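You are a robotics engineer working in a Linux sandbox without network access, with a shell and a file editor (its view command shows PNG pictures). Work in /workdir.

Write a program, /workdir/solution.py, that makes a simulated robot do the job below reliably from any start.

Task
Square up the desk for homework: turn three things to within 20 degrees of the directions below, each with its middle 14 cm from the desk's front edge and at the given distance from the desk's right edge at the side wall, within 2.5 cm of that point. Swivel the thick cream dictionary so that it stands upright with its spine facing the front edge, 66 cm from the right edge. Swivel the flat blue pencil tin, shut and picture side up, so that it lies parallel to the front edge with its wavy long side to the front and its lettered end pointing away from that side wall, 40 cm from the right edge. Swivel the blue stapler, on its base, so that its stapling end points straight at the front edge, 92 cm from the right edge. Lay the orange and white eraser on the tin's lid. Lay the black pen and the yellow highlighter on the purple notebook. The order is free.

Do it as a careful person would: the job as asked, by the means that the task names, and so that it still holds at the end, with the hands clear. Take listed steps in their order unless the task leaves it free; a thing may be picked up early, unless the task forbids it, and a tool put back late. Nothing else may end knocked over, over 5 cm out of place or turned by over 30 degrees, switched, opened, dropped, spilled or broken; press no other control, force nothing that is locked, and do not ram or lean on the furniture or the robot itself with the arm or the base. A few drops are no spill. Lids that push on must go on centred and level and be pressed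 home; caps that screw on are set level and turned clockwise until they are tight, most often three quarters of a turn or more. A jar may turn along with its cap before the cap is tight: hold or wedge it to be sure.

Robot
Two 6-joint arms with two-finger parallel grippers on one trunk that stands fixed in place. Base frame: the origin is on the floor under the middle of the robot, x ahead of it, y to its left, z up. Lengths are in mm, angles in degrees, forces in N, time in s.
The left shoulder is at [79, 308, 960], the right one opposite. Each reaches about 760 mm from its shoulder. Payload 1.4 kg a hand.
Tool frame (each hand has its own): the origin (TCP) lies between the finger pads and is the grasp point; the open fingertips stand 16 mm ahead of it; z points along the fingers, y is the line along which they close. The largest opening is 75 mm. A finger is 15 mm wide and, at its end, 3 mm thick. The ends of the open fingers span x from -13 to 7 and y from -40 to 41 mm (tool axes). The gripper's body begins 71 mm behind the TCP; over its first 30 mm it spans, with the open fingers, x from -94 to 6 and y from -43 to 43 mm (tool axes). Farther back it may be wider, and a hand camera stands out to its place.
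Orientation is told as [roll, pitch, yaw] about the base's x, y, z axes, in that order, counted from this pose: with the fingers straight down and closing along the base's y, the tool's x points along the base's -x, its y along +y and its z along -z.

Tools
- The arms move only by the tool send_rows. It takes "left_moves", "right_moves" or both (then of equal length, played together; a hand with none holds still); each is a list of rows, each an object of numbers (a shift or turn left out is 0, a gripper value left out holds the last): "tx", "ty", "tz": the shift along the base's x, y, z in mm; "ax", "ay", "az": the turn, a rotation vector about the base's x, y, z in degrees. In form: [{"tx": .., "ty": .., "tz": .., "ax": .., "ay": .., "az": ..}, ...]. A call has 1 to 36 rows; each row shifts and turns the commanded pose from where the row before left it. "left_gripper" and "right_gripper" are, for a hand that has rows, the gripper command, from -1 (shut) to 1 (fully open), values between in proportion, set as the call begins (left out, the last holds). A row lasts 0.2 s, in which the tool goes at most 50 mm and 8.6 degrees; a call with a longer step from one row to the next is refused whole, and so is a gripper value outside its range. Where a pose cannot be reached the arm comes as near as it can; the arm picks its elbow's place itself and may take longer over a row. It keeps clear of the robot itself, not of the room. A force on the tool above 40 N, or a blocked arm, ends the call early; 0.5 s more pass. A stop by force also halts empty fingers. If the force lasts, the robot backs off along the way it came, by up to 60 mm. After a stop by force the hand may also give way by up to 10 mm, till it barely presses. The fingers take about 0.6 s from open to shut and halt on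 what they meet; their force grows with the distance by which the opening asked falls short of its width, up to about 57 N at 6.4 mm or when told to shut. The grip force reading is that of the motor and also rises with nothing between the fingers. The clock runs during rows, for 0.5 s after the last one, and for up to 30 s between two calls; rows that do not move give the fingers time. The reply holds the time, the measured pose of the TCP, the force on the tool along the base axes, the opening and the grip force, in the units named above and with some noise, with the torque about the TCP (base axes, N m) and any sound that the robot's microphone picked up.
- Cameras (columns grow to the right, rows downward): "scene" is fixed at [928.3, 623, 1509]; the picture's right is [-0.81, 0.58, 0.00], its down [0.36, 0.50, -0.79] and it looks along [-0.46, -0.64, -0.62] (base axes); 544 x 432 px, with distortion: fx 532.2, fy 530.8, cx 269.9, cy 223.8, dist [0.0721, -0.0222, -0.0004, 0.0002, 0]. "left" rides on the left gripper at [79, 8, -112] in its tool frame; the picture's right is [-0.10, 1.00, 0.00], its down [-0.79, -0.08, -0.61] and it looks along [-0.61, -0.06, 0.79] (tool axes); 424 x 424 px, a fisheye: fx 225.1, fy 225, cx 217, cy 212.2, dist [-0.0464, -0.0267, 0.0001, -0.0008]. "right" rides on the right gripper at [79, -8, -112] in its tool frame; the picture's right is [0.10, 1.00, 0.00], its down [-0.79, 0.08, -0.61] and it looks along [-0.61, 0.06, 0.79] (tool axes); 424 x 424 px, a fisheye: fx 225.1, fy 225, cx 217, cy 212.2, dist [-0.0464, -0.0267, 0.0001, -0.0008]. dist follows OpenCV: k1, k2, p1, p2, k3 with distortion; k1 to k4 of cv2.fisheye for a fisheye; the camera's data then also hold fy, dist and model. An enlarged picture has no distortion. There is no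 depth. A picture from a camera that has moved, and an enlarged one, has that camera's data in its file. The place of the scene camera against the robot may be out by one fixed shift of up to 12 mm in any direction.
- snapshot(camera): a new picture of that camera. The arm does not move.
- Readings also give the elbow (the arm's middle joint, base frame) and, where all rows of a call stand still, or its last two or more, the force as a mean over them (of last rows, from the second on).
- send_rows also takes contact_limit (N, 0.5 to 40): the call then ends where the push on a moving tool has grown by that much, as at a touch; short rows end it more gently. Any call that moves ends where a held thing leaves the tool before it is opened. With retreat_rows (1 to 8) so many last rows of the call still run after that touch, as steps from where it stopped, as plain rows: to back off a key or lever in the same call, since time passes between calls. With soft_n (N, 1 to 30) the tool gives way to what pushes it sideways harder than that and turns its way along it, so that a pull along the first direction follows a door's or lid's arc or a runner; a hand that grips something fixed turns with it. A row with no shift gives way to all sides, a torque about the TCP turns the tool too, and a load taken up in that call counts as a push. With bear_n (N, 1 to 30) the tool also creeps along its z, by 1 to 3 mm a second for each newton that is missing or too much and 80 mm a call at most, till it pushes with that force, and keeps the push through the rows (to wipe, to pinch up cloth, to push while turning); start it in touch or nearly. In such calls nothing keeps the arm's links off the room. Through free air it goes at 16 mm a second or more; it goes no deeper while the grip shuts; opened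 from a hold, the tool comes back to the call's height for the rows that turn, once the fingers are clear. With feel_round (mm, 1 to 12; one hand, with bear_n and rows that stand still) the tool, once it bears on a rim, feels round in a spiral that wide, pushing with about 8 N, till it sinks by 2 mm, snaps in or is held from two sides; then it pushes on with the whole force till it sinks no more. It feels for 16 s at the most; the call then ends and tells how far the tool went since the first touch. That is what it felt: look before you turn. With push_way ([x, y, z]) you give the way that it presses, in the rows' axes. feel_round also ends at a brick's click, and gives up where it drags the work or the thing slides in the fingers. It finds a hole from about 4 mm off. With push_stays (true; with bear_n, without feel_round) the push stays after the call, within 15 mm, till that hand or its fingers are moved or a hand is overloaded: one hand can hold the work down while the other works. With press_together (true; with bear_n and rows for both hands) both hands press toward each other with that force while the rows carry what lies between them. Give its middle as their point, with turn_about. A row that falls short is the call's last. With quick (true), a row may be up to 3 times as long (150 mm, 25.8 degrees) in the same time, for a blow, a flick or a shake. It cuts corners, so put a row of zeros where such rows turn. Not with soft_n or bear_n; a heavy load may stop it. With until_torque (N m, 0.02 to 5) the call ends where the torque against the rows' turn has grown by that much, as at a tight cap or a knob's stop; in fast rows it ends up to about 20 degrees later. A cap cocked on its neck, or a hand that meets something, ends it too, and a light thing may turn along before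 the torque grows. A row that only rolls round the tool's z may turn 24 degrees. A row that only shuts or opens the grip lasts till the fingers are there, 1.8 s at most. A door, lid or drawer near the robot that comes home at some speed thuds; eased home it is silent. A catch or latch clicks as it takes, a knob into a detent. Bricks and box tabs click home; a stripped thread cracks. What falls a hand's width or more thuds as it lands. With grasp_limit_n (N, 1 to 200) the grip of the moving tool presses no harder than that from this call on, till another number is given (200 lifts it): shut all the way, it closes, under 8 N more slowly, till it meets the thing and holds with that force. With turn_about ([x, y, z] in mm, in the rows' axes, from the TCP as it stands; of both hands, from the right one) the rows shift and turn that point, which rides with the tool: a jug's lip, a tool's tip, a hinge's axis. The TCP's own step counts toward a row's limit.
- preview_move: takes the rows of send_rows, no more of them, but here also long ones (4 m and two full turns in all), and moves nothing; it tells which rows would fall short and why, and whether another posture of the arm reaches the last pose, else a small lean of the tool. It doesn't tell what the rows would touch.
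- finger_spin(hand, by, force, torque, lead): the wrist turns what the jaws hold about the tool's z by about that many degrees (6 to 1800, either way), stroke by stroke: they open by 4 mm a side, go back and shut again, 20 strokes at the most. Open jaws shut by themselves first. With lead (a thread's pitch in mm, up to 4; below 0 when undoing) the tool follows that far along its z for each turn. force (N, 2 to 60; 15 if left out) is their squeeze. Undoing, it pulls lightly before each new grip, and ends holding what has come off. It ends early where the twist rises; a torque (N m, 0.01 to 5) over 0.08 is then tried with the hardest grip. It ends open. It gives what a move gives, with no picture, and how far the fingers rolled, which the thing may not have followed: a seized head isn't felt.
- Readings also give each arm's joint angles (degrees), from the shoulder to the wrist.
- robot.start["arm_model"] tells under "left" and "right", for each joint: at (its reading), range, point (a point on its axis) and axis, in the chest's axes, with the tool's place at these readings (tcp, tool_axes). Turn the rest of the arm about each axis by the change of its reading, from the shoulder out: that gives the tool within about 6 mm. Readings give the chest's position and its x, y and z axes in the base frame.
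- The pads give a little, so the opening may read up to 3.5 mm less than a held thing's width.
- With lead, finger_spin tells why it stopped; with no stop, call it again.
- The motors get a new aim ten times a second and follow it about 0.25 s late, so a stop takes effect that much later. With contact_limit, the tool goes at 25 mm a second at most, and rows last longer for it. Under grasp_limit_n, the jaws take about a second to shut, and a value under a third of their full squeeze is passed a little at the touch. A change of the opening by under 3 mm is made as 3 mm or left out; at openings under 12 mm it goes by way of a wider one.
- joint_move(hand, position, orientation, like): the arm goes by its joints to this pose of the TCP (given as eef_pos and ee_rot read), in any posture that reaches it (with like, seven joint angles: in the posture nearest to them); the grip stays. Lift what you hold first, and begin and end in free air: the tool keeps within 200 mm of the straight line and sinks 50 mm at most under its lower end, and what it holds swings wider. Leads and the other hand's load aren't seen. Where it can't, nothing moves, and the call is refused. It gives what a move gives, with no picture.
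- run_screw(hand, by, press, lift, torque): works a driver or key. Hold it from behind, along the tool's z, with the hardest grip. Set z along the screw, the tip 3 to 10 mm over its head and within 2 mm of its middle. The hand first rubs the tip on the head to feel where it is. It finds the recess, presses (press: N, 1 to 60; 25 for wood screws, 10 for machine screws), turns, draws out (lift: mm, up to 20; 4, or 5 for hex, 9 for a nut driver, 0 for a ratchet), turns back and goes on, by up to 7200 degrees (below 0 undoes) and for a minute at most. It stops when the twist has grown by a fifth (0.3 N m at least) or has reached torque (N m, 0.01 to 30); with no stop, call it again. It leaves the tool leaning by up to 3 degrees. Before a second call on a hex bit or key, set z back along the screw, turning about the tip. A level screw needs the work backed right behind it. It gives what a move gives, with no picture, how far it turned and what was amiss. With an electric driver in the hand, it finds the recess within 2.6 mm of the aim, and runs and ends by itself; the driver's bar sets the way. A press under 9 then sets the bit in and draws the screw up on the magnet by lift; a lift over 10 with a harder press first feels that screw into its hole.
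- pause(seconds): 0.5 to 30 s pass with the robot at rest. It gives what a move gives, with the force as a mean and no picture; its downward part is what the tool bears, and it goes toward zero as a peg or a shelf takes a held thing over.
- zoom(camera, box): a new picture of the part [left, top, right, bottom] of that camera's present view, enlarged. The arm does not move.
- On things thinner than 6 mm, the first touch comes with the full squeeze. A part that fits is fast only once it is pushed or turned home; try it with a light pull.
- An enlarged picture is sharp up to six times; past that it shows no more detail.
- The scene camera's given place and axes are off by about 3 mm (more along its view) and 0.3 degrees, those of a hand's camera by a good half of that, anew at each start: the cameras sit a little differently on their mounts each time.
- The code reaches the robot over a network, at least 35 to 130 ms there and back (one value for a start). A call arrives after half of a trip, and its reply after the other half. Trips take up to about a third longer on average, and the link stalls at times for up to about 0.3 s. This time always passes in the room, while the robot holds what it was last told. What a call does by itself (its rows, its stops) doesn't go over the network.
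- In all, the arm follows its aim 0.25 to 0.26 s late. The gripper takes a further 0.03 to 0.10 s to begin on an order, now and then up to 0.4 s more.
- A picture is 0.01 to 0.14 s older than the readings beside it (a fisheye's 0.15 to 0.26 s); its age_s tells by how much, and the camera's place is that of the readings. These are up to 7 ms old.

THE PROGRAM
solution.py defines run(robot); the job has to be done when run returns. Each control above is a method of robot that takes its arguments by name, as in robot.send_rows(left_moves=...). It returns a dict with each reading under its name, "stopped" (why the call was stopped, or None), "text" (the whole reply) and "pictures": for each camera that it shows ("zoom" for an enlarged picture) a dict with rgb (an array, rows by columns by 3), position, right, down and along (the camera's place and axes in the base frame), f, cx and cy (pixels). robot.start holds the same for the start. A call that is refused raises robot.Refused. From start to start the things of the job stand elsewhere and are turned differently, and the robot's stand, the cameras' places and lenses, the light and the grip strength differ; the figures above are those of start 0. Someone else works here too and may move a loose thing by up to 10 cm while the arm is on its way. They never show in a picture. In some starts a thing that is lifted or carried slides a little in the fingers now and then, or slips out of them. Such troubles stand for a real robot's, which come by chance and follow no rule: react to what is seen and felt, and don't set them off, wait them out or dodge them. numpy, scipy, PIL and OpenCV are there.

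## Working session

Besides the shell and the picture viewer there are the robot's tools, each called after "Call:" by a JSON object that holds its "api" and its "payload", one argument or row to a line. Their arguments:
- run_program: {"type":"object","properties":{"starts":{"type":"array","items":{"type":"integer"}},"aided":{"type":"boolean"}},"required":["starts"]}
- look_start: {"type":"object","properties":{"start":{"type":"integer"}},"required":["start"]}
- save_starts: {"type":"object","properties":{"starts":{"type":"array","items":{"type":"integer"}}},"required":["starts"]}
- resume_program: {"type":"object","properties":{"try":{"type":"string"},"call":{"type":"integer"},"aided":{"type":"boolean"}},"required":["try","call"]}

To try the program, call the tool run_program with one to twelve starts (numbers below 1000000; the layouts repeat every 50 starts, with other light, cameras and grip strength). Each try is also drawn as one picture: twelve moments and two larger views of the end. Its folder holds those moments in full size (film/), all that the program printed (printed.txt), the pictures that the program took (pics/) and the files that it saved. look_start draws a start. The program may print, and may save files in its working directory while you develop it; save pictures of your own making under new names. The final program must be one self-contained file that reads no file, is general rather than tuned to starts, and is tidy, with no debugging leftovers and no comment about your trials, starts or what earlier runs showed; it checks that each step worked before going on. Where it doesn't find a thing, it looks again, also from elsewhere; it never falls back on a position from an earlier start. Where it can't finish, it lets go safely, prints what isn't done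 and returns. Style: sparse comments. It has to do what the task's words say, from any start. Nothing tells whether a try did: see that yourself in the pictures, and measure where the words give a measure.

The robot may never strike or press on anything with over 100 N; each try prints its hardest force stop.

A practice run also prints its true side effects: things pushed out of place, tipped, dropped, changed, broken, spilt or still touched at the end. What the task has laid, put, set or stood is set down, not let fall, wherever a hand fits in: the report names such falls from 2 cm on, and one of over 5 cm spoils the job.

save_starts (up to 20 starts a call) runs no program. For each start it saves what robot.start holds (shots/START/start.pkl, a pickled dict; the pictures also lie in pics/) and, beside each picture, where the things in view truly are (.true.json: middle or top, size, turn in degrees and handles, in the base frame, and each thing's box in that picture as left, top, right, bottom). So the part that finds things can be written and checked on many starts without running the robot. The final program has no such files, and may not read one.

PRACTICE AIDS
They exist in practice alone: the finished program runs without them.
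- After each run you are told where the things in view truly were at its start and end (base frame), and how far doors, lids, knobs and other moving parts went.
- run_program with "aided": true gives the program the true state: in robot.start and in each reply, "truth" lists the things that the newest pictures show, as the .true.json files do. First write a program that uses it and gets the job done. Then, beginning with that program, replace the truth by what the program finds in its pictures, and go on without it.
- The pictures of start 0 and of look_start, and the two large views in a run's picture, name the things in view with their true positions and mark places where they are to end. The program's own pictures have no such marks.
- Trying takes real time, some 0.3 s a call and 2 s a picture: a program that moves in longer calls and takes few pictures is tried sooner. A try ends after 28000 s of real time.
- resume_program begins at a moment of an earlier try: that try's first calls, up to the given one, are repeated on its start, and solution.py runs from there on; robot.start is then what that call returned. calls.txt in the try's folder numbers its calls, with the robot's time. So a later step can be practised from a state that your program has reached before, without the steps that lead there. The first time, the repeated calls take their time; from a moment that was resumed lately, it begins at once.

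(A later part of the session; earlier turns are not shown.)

```bash
cd /workdir && ls dev runs | head -100 && cat dev/p7_work.py
```

```text
dev:
brief.sh
build.sh
cam0.py
collect.py
collect2.py
data.py
devtail.py
ed.py
fault.py
kin0.py
p0_base.py
p1_shapes.py
p2_view.py
p3_find.py
p4_arm.py
p5_world.py
p6_plan.py
p7_work.py
poses.pkl
rp.py
scenecams.pkl
score.py
t1.py
t10.py
t11.py
t12.py
t13.py
t14.py
t15.py
t16.py
t17.py
t18.py
t18b.sh
t19.py
t2.py
t20.py
t21.py
t22.py
t23.py
t24.py
t25.py
t26.py
t27.py
t28.py
t29.py
t3.py
t30.py
t31.py
t4.py
t5.py
t6.py
t7.py
t8.py
t9.py
vis.py

runs:
002_start1
003_start1
003_start2
006_start0
006_start11
006_start112
007_start10
007_start101
007_start107
007_start116
007_start13
007_start17
007_start19
007_start3
007_start56
007_start6
008_start0
009_start1
009_start2
009_start3
009_start4
010_start10
010_start11
010_start12
010_start5
010_start6
010_start7
010_start8
010_start9
011_start13
011_start14
011_start15
011_start16
011_start17
011_start19
011_start57
011_start61
012_start50
012_start52
012_start53
012_start54
012_start55


# ---------------------------------------------------------------- doing the job

ORDER = ('highlighter', 'pen', 'tin', 'eraser', 'book', 'stapler')


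class Worker:
    def __init__(self, robot):
        self.belief, self.troubles = Belief(), (Stopped, robot.Refused)
        self.arms = {hand: Arm(robot, hand, self.belief) for hand in SIDES}
        self.eyes = Eyes(robot, self.belief, self.arms)
        self.planner = Planner(self.belief, self.arms)
        self.moves, self.tries = dict.fromkeys(THINGS, 0), dict.fromkeys(THINGS, 0)
        self.freed = None

    def travel(self, arm, goal, width=None):
        way = self.planner.way(arm, arm.q, goal, max(width or 0, arm.width))
        if way is None:
            raise Stopped('no free way')
        arm.follow(arm.through(way), width)

    def rest(self, but=None):
        for arm in self.arms.values():
            if arm is not but and np.abs(arm.q - arm.home).max() > 3:
                self.travel(arm, arm.home)

    def unchanged(self, places, name):
        """Whether everything is still about where a plan for the named thing assumed it."""
        for other, place in places.items():
            if other not in self.belief.level:
                return False
            off = self.belief.place(other) - place
            size = max(np.hypot(*off[:2]), abs(wrap(off[2], 360 if other == name else 180)))
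            if size > (12 if other == name else 20) + 2 * self.tries[name]:
                return False
        return True

    def approach(self, plan):
        """Bring the open fingers round the thing, looking on the way. False if the plan no longer holds."""
        name, arm, belief = plan.name, plan.arm, self.belief
        places = {other: belief.place(other) for other in THINGS if other in belief.level}
        top = depth(name, plan.grasp)

        def tool(lift):
            return tool_at(plan.grasp, raised(skewed(name, plan.grasp, plan.skew, belief.place(name)), lift))

        def confirmed(clearly):
            seen, missed = self.eyes.look(arm.hand, [name])
            doubted = name in missed and (name not in seen or self.tries[name] < 3)
            if doubted or (clearly and name not in seen):
                belief.level.pop(name, None)
            elif SHAPES[name].ends == 180:
                belief.x[belief.index[name][2]] = places[name][2] + wrap(belief[name][2] - places[name][2], 180)
            return self.unchanged(places, name)

        self.rest(but=arm)
        self.travel(arm, arm.solve(*hover(arm, *tool(top + CLEAR))), self.planner.opening(name))
        if not confirmed(clearly=True):
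            return False
        arm.line(*tool(top + CLEAR))
        if not confirmed(clearly=False):
            return False
        arm.settle(*tool(top + CLEAR))
        for lift in (top - 12, 0) if name in SWIVEL else (-5,):
            p, R = tool(lift)
            arm.line(p, R, 8, free=False)
            short = arm.pose()[0][2] - p[2]
            if short > (7 if name in SWIVEL else 12):
                raise Stopped('the fingers landed on something')
        if short > 7:
            arm.line(p + (short - 3) * UP, R, free=False)
        self.eyes.look(arm.hand)
        return self.unchanged(places, name)

    def held_place(self, plan):
        p, R = plan.arm.pose()
        axes = R @ plan.grasp[1].T
        at = p - axes @ plan.grasp[0]
        return np.array([at[0], at[1], np.degrees(np.arctan2(axes[1, 0], axes[0, 0])), 0.0])

    def carry(self, plan):
        """Take the held thing along its route, up to where it is to be lowered."""
        arm, lift, route = plan.arm, GRIPS[plan.name].lift, plan.route[1:-1]
        way = np.r_[[arm.q], arm.solve(*tool_at(plan.grasp, route))]
        if lift:
            arm.follow(arm.through(way[:2], 10), free=False)
        arm.follow(arm.through(way[1:], 16 if lift else 9), free=False, load=GRIPS[plan.name].relief)
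        aim = route[-1]
        for _ in range(0 if lift else 3):
            short = route[-1] - self.held_place(plan)
            short[2] = wrap(short[2])
            if not 3 < np.abs(short).max() < 30:
                break
            aim = aim + 0.9 * short
            arm.line(*tool_at(plan.grasp, aim), 3, free=False)

    def shift(self, plan):
        name, arm, grip, belief = plan.name, plan.arm, GRIPS[plan.name], self.belief
        arm.grip(0, grip.force)
        width = arm.width
        if not 0.55 * SHAPES[name].size[1] < width < SHAPES[name].size[1] + 6:
            raise Stopped('the fingers did not close on it')
        belief.held = name
        belief.move(name, skewed(name, plan.grasp, plan.skew, belief.place(name)))
        base = belief.base_of(name, plan.route[-1, :3])
        route = self.planner.route(arm, name, plan.grasp, belief.place(name), plan.route[-1], base)
        plan = plan if route is None else plan._replace(route=route)
        arm.bear(grip.relief / 2)
        for _ in range(3):
            try:
                self.carry(plan)
            finally:
                belief.move(name, self.held_place(plan))
            if arm.width < width - 5:
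                raise Stopped('it slipped out')
            if not base:
                return
            target = {base: belief.place(base)}
            self.eyes.look(arm.hand, [base])
            if base not in belief.level:
                self.eyes.scan()
            if base not in belief.level or self.unchanged(target, name):
                return
            plan = self.planner.direct(name, held=plan)
            if plan is None:
                return

    def let_go(self, plan):
        """Set down what the hand holds, open it, lift it clear and look at the result."""
        name, arm, grip, belief = plan.name, plan.arm, GRIPS[plan.name], self.belief
        if belief.held:
            place = self.held_place(plan)
            base = belief.base_of(name, place[:3])
            place[3] = SHAPES[base].size[2] if base else 0
            belief.move(name, place)
            for moved in (name, *belief.riders(name)):
                belief.put(moved, belief[moved], belief.level[moved], (5, 5, 4))
            with suppress(Stopped):
                arm.bear(0)
                if grip.lift and arm.width > 0.4 * SHAPES[name].size[1]:
                    arm.line(*tool_at(plan.grasp, raised(place, -4)), 5, free=False)
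        held, belief.held, arm.load = belief.held, None, 0.0
        for _ in range(2):
            with suppress(Stopped):
                if min(arm.asked, arm.width) < self.planner.opening(name) - 4:
                    arm.grip(self.planner.opening(name))
        p, R = arm.pose()
        clear = DESK_Z + belief.level.get(name, 0) + SHAPES[name].size[2] + CLEAR - (R @ TIP)[2]
        if held or p[2] < clear + 20:
            p[2] = max(p[2], clear)
            arm.line(p, R, 10)
            q = arm.solve(*hover(arm, p, R))
            if slack(q) > 2 and self.planner.room(arm, q, arm.width) > 0:
                arm.line(*hover(arm, p, R), 20)
            self.eyes.look(arm.hand, [name])

    def miss(self, name):
        """How far a thing is from where the task wants it, as a share of what the task allows."""
        belief = self.belief
        if name not in belief.level or LAY.get(name, name) not in belief.level:
            return np.inf
        if name in LAY:
            base = SHAPES[LAY[name]]
            off = np.abs(relative(placed(np.zeros(3), belief[name]), belief[LAY[name]])[:2])
            return (off / (base.body[-1, :2] - 8)).max() if belief.level[name] else np.inf
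        off = belief[name] - belief.on_desk(*SWIVEL[name])
        return max(np.hypot(*off[:2]) / 25, abs(wrap(off[2])) / 20)

    def undone(self):
        return [name for name in ORDER
                if self.miss(name) > (0.85 if name in LAY else min(0.4 + 0.12 * self.moves[name], 0.9))]

    def choose(self):
        """The next move; the fingers' clearance is cut only where there is no other."""
        known = [name for name in ORDER if name in self.belief.level and LAY.get(name, name) in self.belief.level]
        jobs = sorted((name for name in self.undone() if name in known and self.tries[name] < 9),
                      key=lambda name: self.tries[name] // 3)
        for daring in (0, 4, 8):
            self.planner.daring = daring
            if plan := self.best(jobs, jobs + [name for name in known if name not in jobs]):
                return plan
        return None

    def best(self, jobs, movable):
        planner, awkward = self.planner, []
        if self.freed in jobs and (plan := planner.direct(self.freed) or planner.direct(self.freed, 18)):
            return plan
        for plan in filter(None, map(planner.direct, jobs)):
            if plan.cost < 6:
                return plan
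            awkward.append(plan)
        others = chain(map(planner.halfway, jobs),
                       (planner.direct(name, 18) for name in jobs),
                       (planner.halfway(name, 18) for name in jobs),
                       (planner.make_room(name, movable) for name in jobs))
        return min(awkward, key=lambda plan: plan.cost) if awkward else next(filter(None, others), None)

    def find(self):
        """Look for things whose place is unknown: with the scene camera, then from above the front edge."""
        def lost():
            return any(name not in self.belief.level for name in THINGS)

        if lost():
            self.rest()
            self.eyes.scan()
        for hand, y in (('right', 480), ('right', 220), ('left', 700), ('left', 1000)):
            arm = self.arms[hand]
            q = arm.solve(np.r_[self.belief.on_desk(20, y)[:2], 1050], DOWN)
            if lost() and slack(q) > 4 and self.planner.room(arm, q, 75) > 10:
                self.rest(but=arm)
                self.travel(arm, q, 75)
                self.eyes.look(hand)

    def step(self):
        """Do one move. False if a fresh look at the whole desk leaves none to do."""
        self.find()
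        plan = self.choose()
        if plan is None:
            self.rest()
            self.eyes.scan(ORDER)
            self.find()
            plan = self.choose()
        if plan is None:
            return False
        self.tries[plan.name] += 1
        self.planner.failures[plan.name] += 1
        try:
            if self.approach(plan):
                self.shift(plan)
                self.moves[plan.name] += 1
                self.freed, self.planner.failures[plan.name] = plan.frees, 0
        finally:
            self.let_go(plan)
        return True

    def run(self):
        self.eyes.survey()
        for _ in range(40):
            try:
                if not self.step():
                    break
            except self.troubles as trouble:
                print('Interrupted:', trouble)
        with suppress(*self.troubles):
            self.rest()
        left = [name for name in ORDER if self.miss(name) > 1]
        print('Not done: ' + ', '.join(left) if left else 'Done.')


def run(robot):
    Worker(robot).run()
```

```bash
cd /workdir && cat dev/p5_world.py dev/p3_find.py
```

```text
# ---------------------------------------------------------------- what is known

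THINGS = ('book', 'notebook', 'tin', 'stapler', 'highlighter', 'eraser', 'pen')
SWIVEL = {'tin': (140, 400, -90), 'book': (140, 660, 0), 'stapler': (140, 920, 0)}
LAY = {'highlighter': 'notebook', 'pen': 'notebook', 'eraser': 'tin'}
STRIP = (340, 1250)
WOBBLE = np.array([1.5, 1.5, 1.5, 0.35, 0.35, 0.35])
ARM_SPREAD = np.r_[1, 1, 1, 3.5, 3.5, 3.5, 7, 7, 7, WOBBLE]


class Belief:
    """A Kalman filter over the scene camera's error, each arm's errors and the poses of the desk and the things."""

    def __init__(self):
        blocks = {'scene': [7, 7, 7, 0.3, 0.3, 0.3], 'left': ARM_SPREAD, 'right': ARM_SPREAD, 'desk': [1, 1, 1]}
        blocks.update((name, [1, 1, 1]) for name in THINGS)
        ends = np.cumsum([len(b) for b in blocks.values()])
        self.index = {name: np.arange(end - len(b), end) for (name, b), end in zip(blocks.items(), ends)}
        self.x, self.P = np.zeros(ends[-1]), np.diag(np.concatenate(list(blocks.values())) ** 2.0)
        self.level, self.sure, self.held = {}, {}, None

    def __getitem__(self, name):
        return self.x[self.index[name]]

    def put(self, name, pose, z, spread=(12, 12, 8)):
        i = self.index[name]
        self.P[i], self.P[:, i] = 0, 0
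        self.x[i], self.P[i, i], self.level[name] = pose, np.square(spread), z

    def loosen(self, name, spread):
        i = self.index[name]
        self.P[i, i] += np.square(spread)

    def wobble(self, hand, keep):
        i = self.index[hand][-6:]
        self.x[i] *= keep
        self.P[i] *= keep
        self.P[:, i] *= keep
        self.P[i, i] += (1 - keep ** 2) * WOBBLE ** 2

    def update(self, H, change, covariance):
        before = H @ self.P @ H.T
        K = np.linalg.solve(before, H @ self.P).T
        self.x += K @ change
        self.P -= K @ (before - covariance) @ K.T
        self.P = (self.P + self.P.T) / 2

    def marks(self):
        return [Mark(name, self[name], z) for name, z in self.level.items()]

    def place(self, name):
        return np.r_[self[name], self.level[name]]

    def riders(self, name):
        return [other for other in LAY if self.level.get(other) and self.base_of(other) == name]

    def move(self, name, place):
        """Put the thing, with whatever lies on it, at that place."""
        for rider in self.riders(name):
            swivel = place[2] - self[name][2]
            self.x[self.index[rider]] = place[:3] + about_z(swivel) @ (self[rider] - self[name])
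        self.x[self.index[name]], self.level[name] = place[:3], place[3]

    def doubtful(self):
        return [name for name in self.level if self.sure.get(name, 9) < 2 and SHAPES[name].ends == 360]

    def on_desk(self, x, y, yaw=0.0):
        desk = self['desk']
        return desk + about_z(desk[2]) @ [x, y, yaw]

    def base_of(self, name, pose=None):
        """The thing that a small thing lies on, if any."""
        middle = placed(np.zeros(3), self[name] if pose is None else pose)
        return next((m.name for m in self.marks() if name in LAY and m.name in LAY.values() and m.covers(middle)), None)


class Eyes:
    def __init__(self, robot, belief, arms):
        self.robot, self.belief, self.arms = robot, belief, arms
        self.pictures = robot.start['pictures']
        self.gain = {camera: white_balance(self.pictures[camera]['rgb']) for camera in ('scene', *arms)}
        self.last, self.mount = {hand: arm.q for hand, arm in arms.items()}, {}
        self.rng, self.seam = np.random.default_rng(0), None
        for hand, arm in arms.items():
            view, (p, R) = View(self.pictures[hand], self.gain[hand]), arm.pose()
            self.mount[hand] = (p - view.pos) @ view.R, view.R.T @ R

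    def open(self, camera, picture):
        """The picture's view from where the belief has its camera, and how that place depends on the belief."""
        arm = self.arms.get(camera)
        view = View(picture, self.gain[camera], self.mount.get(camera), arm.width if arm else 0)
        pos, R = view.pos, view.R

        def place(e):
            if not arm:
                return pos + e[:3], turn(e[3:]) @ R
            p, axes = arm.pose(e=e)
            axes = axes @ view.tool[1].T
            return p - axes @ view.tool[0], axes

        if arm:
            self.belief.wobble(camera, 0.9 * np.exp(-np.linalg.norm(arm.q - self.last[camera]) / 40))
            self.last[camera] = arm.q
        others = [np.column_stack(a.balls()) + [0, 0, 0, 12] for a in self.arms.values() if a is not arm]
        view.screens = np.concatenate(others)
        e = self.belief[camera]
        view.camera, view.guess = camera, place(e)
        view.pos, view.R = view.guess
        view.slope = np.array([np.r_[p - view.pos, turn_of(axes @ view.R.T)] * 100
                               for p, axes in map(place, e + 0.01 * np.eye(len(e)))]).T
        return view

    def align(self, view, known=None, skip=()):
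        """Fit the view to the things that it should show; from many guesses while its camera's place is vague."""
        belief = self.belief
        everything = belief.marks()
        view.pos, view.R = view.guess
        for m in everything:
            m.measure(view, everything, 4)
        skip = {belief.held, *skip}
        names = [m.name for m in everything if m.count >= 6 and m.name not in skip]
        rest = [m for m in everything if m.name not in names]
        H = np.zeros((6 + 3 * len(names), len(belief.x)))
        H[:6, belief.index[view.camera]] = view.slope
        for k, name in enumerate(names):
            H[6 + 3 * k + np.arange(3), belief.index[name]] = 1
        prior = H @ belief.P @ H.T
        vague = known is None and np.trace(prior[3:6, 3:6]) > 3
        seeds = [np.r_[np.zeros(6) if known is None else known, np.zeros(3 * len(names))]]
        if vague:
            errors = self.rng.multivariate_normal(np.zeros(6), prior[:6, :6], 24)
            seeds += [prior[:, :6] @ np.linalg.solve(prior[:6, :6], e) for e in errors]
        results = []
        for x in seeds:
            view.pos, view.R = view.guess
            marks = [Mark(name, belief[name], belief.level[name]) for name in names]
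            x, covariance = fit(view, marks, prior, (20, 14, 8, 5) if vague else (10, 6, 4), rest, x)
            score = sum(np.sqrt(m.count) * m.support ** 2 for m in marks) - 0.1 * x @ np.linalg.solve(prior, x)
            results.append((score, marks, (H, x, covariance), (view.pos, view.R)))
        _, marks, outcome, (view.pos, view.R) = max(results, key=lambda r: r[0])
        return marks, outcome

    def study(self, view, fresh=()):
        """Learn from a view; search it for things that are unknown, not where they were or named as fresh.
        Returns the things that it shows and those that it should show but does not."""
        belief = self.belief
        for name in belief.level:
            belief.loosen(name, (0.4, 0.4, 0.05 if name == 'desk' else 0.2))
        for name in fresh:
            belief.loosen(name, (1.5, 1.5, 1) if view.tool else (5, 5, 3))
        marks, outcome = self.align(view)
        tracked, weak = {m.name: m for m in marks}, {m.name for m in marks if m.support < 0.55}
        if weak:
            marks, outcome = self.align(view, skip=weak)
        gone = {m.name for m in tracked.values() if m.support < 0.4 and m.count >= 20 and m.seen > 0.45}
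        wanted = {*fresh, *gone}
        found = {name for name in THINGS if name != belief.held and (name in wanted or name not in belief.level)
                 and self.search(view, name, tracked.get(name))}
        if found:
            marks, outcome = self.align(view, outcome[1][:6], weak - found)
        belief.update(*outcome)
        self.place_corner()
        gone -= {'desk', *found}
        for name in () if view.tool else gone:
            del belief.level[name]
        return [m.name for m in marks if m.support > 0.6], gone

    def search(self, view, name, tracked):
        """Whether the view shows the thing elsewhere than tracked has it; the belief then takes that place."""
        belief, shape = self.belief, SHAPES[name]
        x, y, yaw = belief[name]
        hint = (yaw, belief.sure[name]) if name in belief.sure else (SWIVEL.get(name, [0] * 3)[2], 0.3)
        front, right, _ = belief['desk']
        area = np.array([[front - 30, front + STRIP[0] + (10 if name in LAY else 60)], [right - 10, right + STRIP[1]]])
        if name in belief.level:
            area = np.clip([[x - 220, x + 220], [y - 220, y + 220]], area[:, :1], area[:, 1:])
        others = [m for m in belief.marks() if m.name != name]
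        bases = [None] + [m for m in others if name in belief.sure and m.name in (LAY.get(name), belief.base_of(name))]
        found = [(mark, sure) for base in bases for mark, sure in spot(view, name, area.ravel(), base, others, hint)
                 if relative(placed(np.zeros(3), mark.pose), belief['desk'])[0] > 3]
        if not found:
            return False
        mark, sure = max(found, key=lambda match: match[0].worth())
        apart = np.linalg.norm(mark.pose[:2] - (tracked or mark).pose[:2])
        if tracked and (tracked.worth() > 0.85 * mark.worth()
                        or tracked.support > 0.65 and (tracked.z or apart > shape.size[0] / 2)):
            if apart > 15 or abs(wrap(mark.pose[2] - yaw, 180)) > 12 or mark.worth() < 0.85 * tracked.worth():
                return False
            belief.sure[name] = sure
            if abs(wrap(mark.pose[2] - yaw, shape.ends)) < 90:
                return False
        belief.put(name, mark.pose, mark.z)
        belief.sure[name] = sure
        for other in others:
            if name not in LAY and other.name in LAY and not other.z and mark.covers(placed(np.zeros(3), other.pose)):
                del belief.level[other.name]
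        return True

    def look(self, hand, fresh=()):
        """Look with the hand, and ask the scene camera about whatever the hand's camera misses.
        If a fresh thing is in its place after all, the arm's errors are estimated anew."""
        belief, picture = self.belief, self.robot.snapshot(camera=hand)['pictures'][hand]
        seen, gone = self.study(self.open(hand, picture), fresh)
        places = {name: belief.place(name) for name in fresh if name in gone}
        for name in THINGS:
            if name in belief.level and name not in seen and name in {*gone, *fresh}:
                seen += self.inspect(name)
        if any(name in belief.level and np.abs(belief.place(name) - at).max() < 8 for name, at in places.items()):
            belief.loosen(hand, ARM_SPREAD / 2)
            again, gone = self.study(self.open(hand, picture), fresh)
            seen += again
        return seen, gone

    def zoom(self, points):
        """An enlarged scene picture that holds the given points."""
        whole = self.open('scene', self.pictures['scene'])
        uv = whole.project(points).clip(0, whole.size)
        half = np.clip(np.max(np.ptp(uv, axis=0) / whole.size) / 2, 0.09, 0.5) * whole.size
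        middle = np.clip((uv.min(0) + uv.max(0)) / 2, half, whole.size - half)
        frame = np.r_[np.ceil(middle - half), np.floor(middle + half)]
        return self.robot.zoom(camera='scene', box=frame.tolist())['pictures']['zoom']

    def inspect(self, name):
        picture = self.zoom(placed(box(-170, 170, -170, 170, 0, SHAPES[name].size[2]), self.belief[name]))
        return self.study(self.open('scene', picture), [name])[0]

    def scan(self, fresh=()):
        for y in range(0, STRIP[1] - 200, 270):
            picture = self.zoom(placed(box(-20, STRIP[0], y - 30, y + 380, 0, 60), self.belief['desk']))
            self.study(self.open('scene', picture), [*fresh, *self.belief.doubtful()])

    def place_corner(self):
        """Slide the desk's corner along the front edge to where the scene camera saw the wall."""
        belief, view = self.belief, self.open('scene', self.pictures['scene'])
        ray = view.R @ self.seam
        point = view.pos + ray * (DESK_Z - view.pos[2]) / ray[2]
        belief.x[belief.index['desk']] = belief.on_desk(0, relative(point, belief['desk'])[1])

    def survey(self):
        belief = self.belief
        whole = self.open('scene', self.pictures['scene'])
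        front, seams = front_edge([whole]), []
        for y in (-550, -750, -350):
            picture = self.zoom(placed(box(0, 340, y - 130, y + 130, 0, 0), front))
            seams.append(wall_line(self.open('scene', picture), front))
            if seams[-1][0] > 0.7:
                break
        _, corner = max(seams, key=lambda seam: seam[0])
        self.seam = (placed(np.array([170.0, 0, 0]), corner) - whole.pos) @ whole.R
        belief.put('desk', corner, 0, (30, 1, 2))
        self.study(whole)
        self.scan()
        views = [self.open(hand, self.pictures[hand]) for hand in self.arms]
        views = [view for view in views if len(self.study(view, belief.doubtful())[0]) > 1]
        front = front_edge([self.open('scene', self.pictures['scene']), *views])
        if abs(relative(placed(np.zeros(3), front), belief['desk'])[0]) > 12:
            belief.put('desk', front, 0, (6, 1, 0.5))
            self.place_corner()
            self.scan()


# ---------------------------------------------------------------- finding things

def height_of(base):
    return base.shape.size[2] if base else 0


def peaks(score, count, floor, apart):
    score, found = score.copy(), []
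    while len(found) < count and score.max() > floor:
        i, j = np.unravel_index(score.argmax(), score.shape)
        found.append((i, j))
        score[max(0, i - apart):i + apart + 1, max(0, j - apart):j + apart + 1] = floor
    return found


def guesses(view, name, area, base, marks):
    """Poses on the desk, or on base, at which the picture has a patch of the thing's colour and outline."""
    shape = SHAPES[name]
    res = 2.0 if shape.size[1] < 30 else 4.0
    x, y = np.meshgrid(np.arange(area[0], area[1], res), np.arange(area[2], area[3], res), indexing='ij')
    points = np.stack([x, y, np.full(x.shape, DESK_Z + shape.level + height_of(base))], -1)
    uv = view.project(points)
    ok = view.shows(points, uv)
    for m in marks:
        ok &= m.covers(points, 8) if m is base else ~m.hides(view, points, 7 if name == 'pen' else 2)
    if ok.sum() < 50:
        return []
    if name == 'pen':
        light = sample(view.cue('light'), uv)
        like = ramp(1 - light / cv2.morphologyEx(light, cv2.MORPH_CLOSE, np.ones((13, 13))), 0.12, 0.35)
    elif name == 'book':
        like = sample(view.likeness('cream'), uv) * sample(view.cue('light'), uv)
        top = np.sort(like[ok])[-min(150, ok.sum())] + 1
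        like = ramp(like, 0.65 * top, 0.9 * top)
    elif shape.cue == 'blue':
        blue = sample(view.cue('blue'), uv) / sample(view.cue('light'), uv)
        like = ramp(cv2.morphologyEx(blue, cv2.MORPH_TOPHAT, np.ones((25, 25))), 0.08, 0.22)
    else:
        like = sample(view.likeness(shape.cue), uv)
    outline = shape.skin[:, :2]
    if shape.solid:
        outline = cv2.convexHull(outline.astype(np.float32))[:, 0]
    half = int((np.abs(outline).max() + 25) / res)
    hit, spill = ((2 * like - 0.8) * ok).astype(np.float32), (like * ok).astype(np.float32)
    scores, yaws = [], np.arange(0, 180, 12 if name == 'eraser' else 5)
    for yaw in yaws:
        inside = np.zeros((2 * half + 1,) * 2, np.uint8)
        corners = (outline @ about_z(yaw)[:2, :2].T / res + half)[:, ::-1]
        cv2.fillPoly(inside, [np.round(corners * 16).astype(np.int32)], 1, shift=4)
        ring = cv2.dilate(inside, np.ones((9, 9))) - cv2.dilate(inside, np.ones((3, 3)))
        scores.append(cv2.filter2D(hit, -1, inside / inside.sum(), borderType=cv2.BORDER_CONSTANT)
                      - cv2.filter2D(spill, -1, ring / ring.sum(), borderType=cv2.BORDER_CONSTANT))
    scores = np.array(scores)
    best = scores.max(0)
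    return [np.array([area[0] + i * res, area[2] + j * res, yaws[scores[:, i, j].argmax()]])
            for i, j in peaks(best, 4, max(0.12, 0.4 * best.max()), int(20 / res))]


def patch(view, mark, others, x, y, z):
    """Colours and visibility on a grid of points in the thing's own frame."""
    points = placed(np.stack(np.meshgrid(x, y, z, indexing='ij'), -1).reshape(-1, 3).astype(float), mark.pose, mark.z)
    uv = view.project(points)
    ok = view.shows(points, uv)
    for other in others:
        if other.name != mark.name and other.z + other.shape.size[2] > mark.z + min(z) + 3:
            ok &= ~other.hides(view, points)
    return sample(view.rgb, uv), ok


def spine_gap(view, mark, others, end):
    """How clearly the book's top has, at that end, the dark gap between pages and spine."""
    rgb, ok = patch(view, mark, others, end * np.arange(56, 80, 0.5), np.linspace(-12, 12, 5), [215])
    light = rgb.mean(1).reshape(-1, 5)
    gap = cv2.morphologyEx(light, cv2.MORPH_BLACKHAT, np.ones((21, 1))) / (np.median(light) + 5)
    return float(ramp(np.median(gap.max(0)), 0.05, 0.25)) if ok.all() else np.nan


def title(view, mark, others):
    """Positive if the cover in view has lettering just where it should, or none where it should not."""
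    eye = relative(view.pos, mark.pose)
    side = np.sign(eye[1])
    squareness = (abs(eye[1]) - 26) / np.linalg.norm(eye - [0, 0, 130])
    rgb, ok = patch(view, mark, others, np.linspace(-45, 45, 31), [26 * side], np.arange(80, 190, 2.0))
    if squareness < 0.15 or ok.mean() < 0.6:
        return 0.0
    light = rgb.mean(1).reshape(31, -1)
    paper = cv2.morphologyEx(light, cv2.MORPH_CLOSE, np.ones((1, 15)))
    ink = np.percentile((1 - light / (paper + 5)).ravel()[ok], 93)
    return -side * (2 * ramp(ink, 0.1, 0.22) - 1) * min(1.0, 3 * squareness)


def facing(view, mark, others):
    """Evidence that the thing points the way its pose says; it is lower if the thing is end for end."""
    if mark.name == 'tin':
        total = 0.0
        for side in (1, -1):
            rgb, ok = patch(view, mark, others, side * np.linspace(0, 80, 17), side * np.linspace(-27, -12, 5), [24])
            turquoise = ramp((rgb[:, 1] - rgb[:, 0]) / (rgb.max(1) + 12), 0.05, 0.2)
            total += side * np.mean((2 * turquoise - 1) * ok)
        return total + 3 * mark.support
    if mark.name == 'book':
        gaps = [spine_gap(view, mark, others, end) for end in (-1, 1)]
        return title(view, mark, others) + np.nan_to_num(gaps[0] - gaps[1])
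    if mark.name == 'stapler':
        sole = Mark('sole', mark.pose, mark.z)
        sole.measure(view, others, 5)
        return 4 * sole.support + 3 * mark.support
    return 0.0


def lies_free(view, mark, others):
    """Whether a dark streak has the same ground on both sides, unlike the dark side of another thing."""
    sides = [patch(view, mark, others, np.linspace(-50, 50, 15), [y], [5]) for y in (-13, 13)]
    tints = [np.median((rgb / (rgb.mean(1, keepdims=True) + 12))[ok], axis=0) for rgb, ok in sides if ok.sum() > 3]
    return len(tints) == 2 and np.abs(tints[0] - tints[1]).max() < 0.12


def spot(view, name, area, base, marks, hint):
    """Matches for a thing in this part of the picture, each with how sure its direction is.
    hint is a yaw that is thought likely, and how sure that is."""
    shape, pos, R, found = SHAPES[name], view.pos, view.R, []
    for pose in guesses(view, name, area, base, marks):
        scale = view.f[0] / np.linalg.norm(placed(np.zeros(3), pose) - view.pos)
        reaches, ways = [max(3, int(r * scale)) for r in (14, 10, 7, 4, 2)], []
        for yaw in pose[2] + np.arange(0, shape.ends, 180):
            mark = Mark(name, [*pose[:2], yaw], height_of(base))
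            fit(view, [mark], np.diag([1e-4] * 6 + [12, 12, 8]) ** 2, reaches, marks)
            view.pos, view.R = pos, R
            ways.append((facing(view, mark, marks) + hint[1] * np.cos(np.radians(yaw - hint[0])) / 2, mark))
        ways.sort(key=lambda way: -way[0])
        liking, mark = ways[0]
        plain = mark.support > 0.68 and mark.count >= 14 and mark.seen > 0.4
        if plain and (name != 'pen' or lies_free(view, mark, marks)):
            found.append((mark, min(liking - ways[-1][0], 3.0)))
    return found


def plain_grid(view, pose, xs, ys):
    """Log colours on a grid in the frame of pose, and where it shows nothing colourful."""
    points = placed(np.stack(np.meshgrid(xs, ys, [0.0], indexing='ij'), -1)[:, :, 0], pose)
    uv = view.project(points)
    log = np.log(sample(view.rgb, uv) + 12)
    plain = view.shows(points, uv) & (np.ptp(log, axis=-1) < 0.4)
    return log, cv2.erode(plain.astype(np.uint8), np.ones((11, 11))) > 0


def front_edge(views):
    """A pose on the desk's front edge: of the long lines that the views share, the one next to the desk's top."""
    xs, yaws = np.arange(180, 560, 2.0), np.arange(-6, 6.1, 0.5)
    cover = np.zeros((len(yaws), len(xs) - 3))
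    for k, yaw in enumerate(yaws):
        for view in views:
            log, plain = plain_grid(view, (0, 0, yaw), xs, np.arange(-550, 550, 3.0))
            smooth = cv2.blur(log, (11, 2))
            step = ramp(np.linalg.norm(smooth[3:] - smooth[:-3], axis=-1), 0.04, 0.16) * plain[1:-2]
            cover[k] += step.sum(1) / np.maximum(plain[1:-2].sum(1), 170)
    cover = cv2.blur(cover, (3, 1))
    k, i = max(peaks(cover, 3, 0.85 * cover.max(), 12), key=lambda line: line[1])
    return about_z(yaws[k]) @ [xs[i + 1], 0, yaws[k]]


def wall_line(view, front):
    """How distinct the thin seam between the desk's top and the side wall is, and the corner that it gives."""
    ys, best = np.arange(-900, -200, 1.0), (-1.0, front)
    for pose in front + np.outer([-0.5, 0, 0.5], UP):
        log, plain = plain_grid(view, pose, np.arange(5, 340, 2.0), ys)
        light = cv2.blur(log.mean(-1), (2, 9))
        ridge = np.maximum(cv2.morphologyEx(light, cv2.MORPH_TOPHAT, np.ones((1, 11))),
                           cv2.morphologyEx(light, cv2.MORPH_BLACKHAT, np.ones((1, 11))))
        seam = (ramp(cv2.dilate(ridge, np.ones((1, 3))), 0.02, 0.09) * plain).sum(0) / np.maximum(plain.sum(0), 100)
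        best = max(best, (seam.max(), front + about_z(pose[2]) @ [0, ys[seam.argmax()] - 2, 0]), key=lambda b: b[0])
    return best
```

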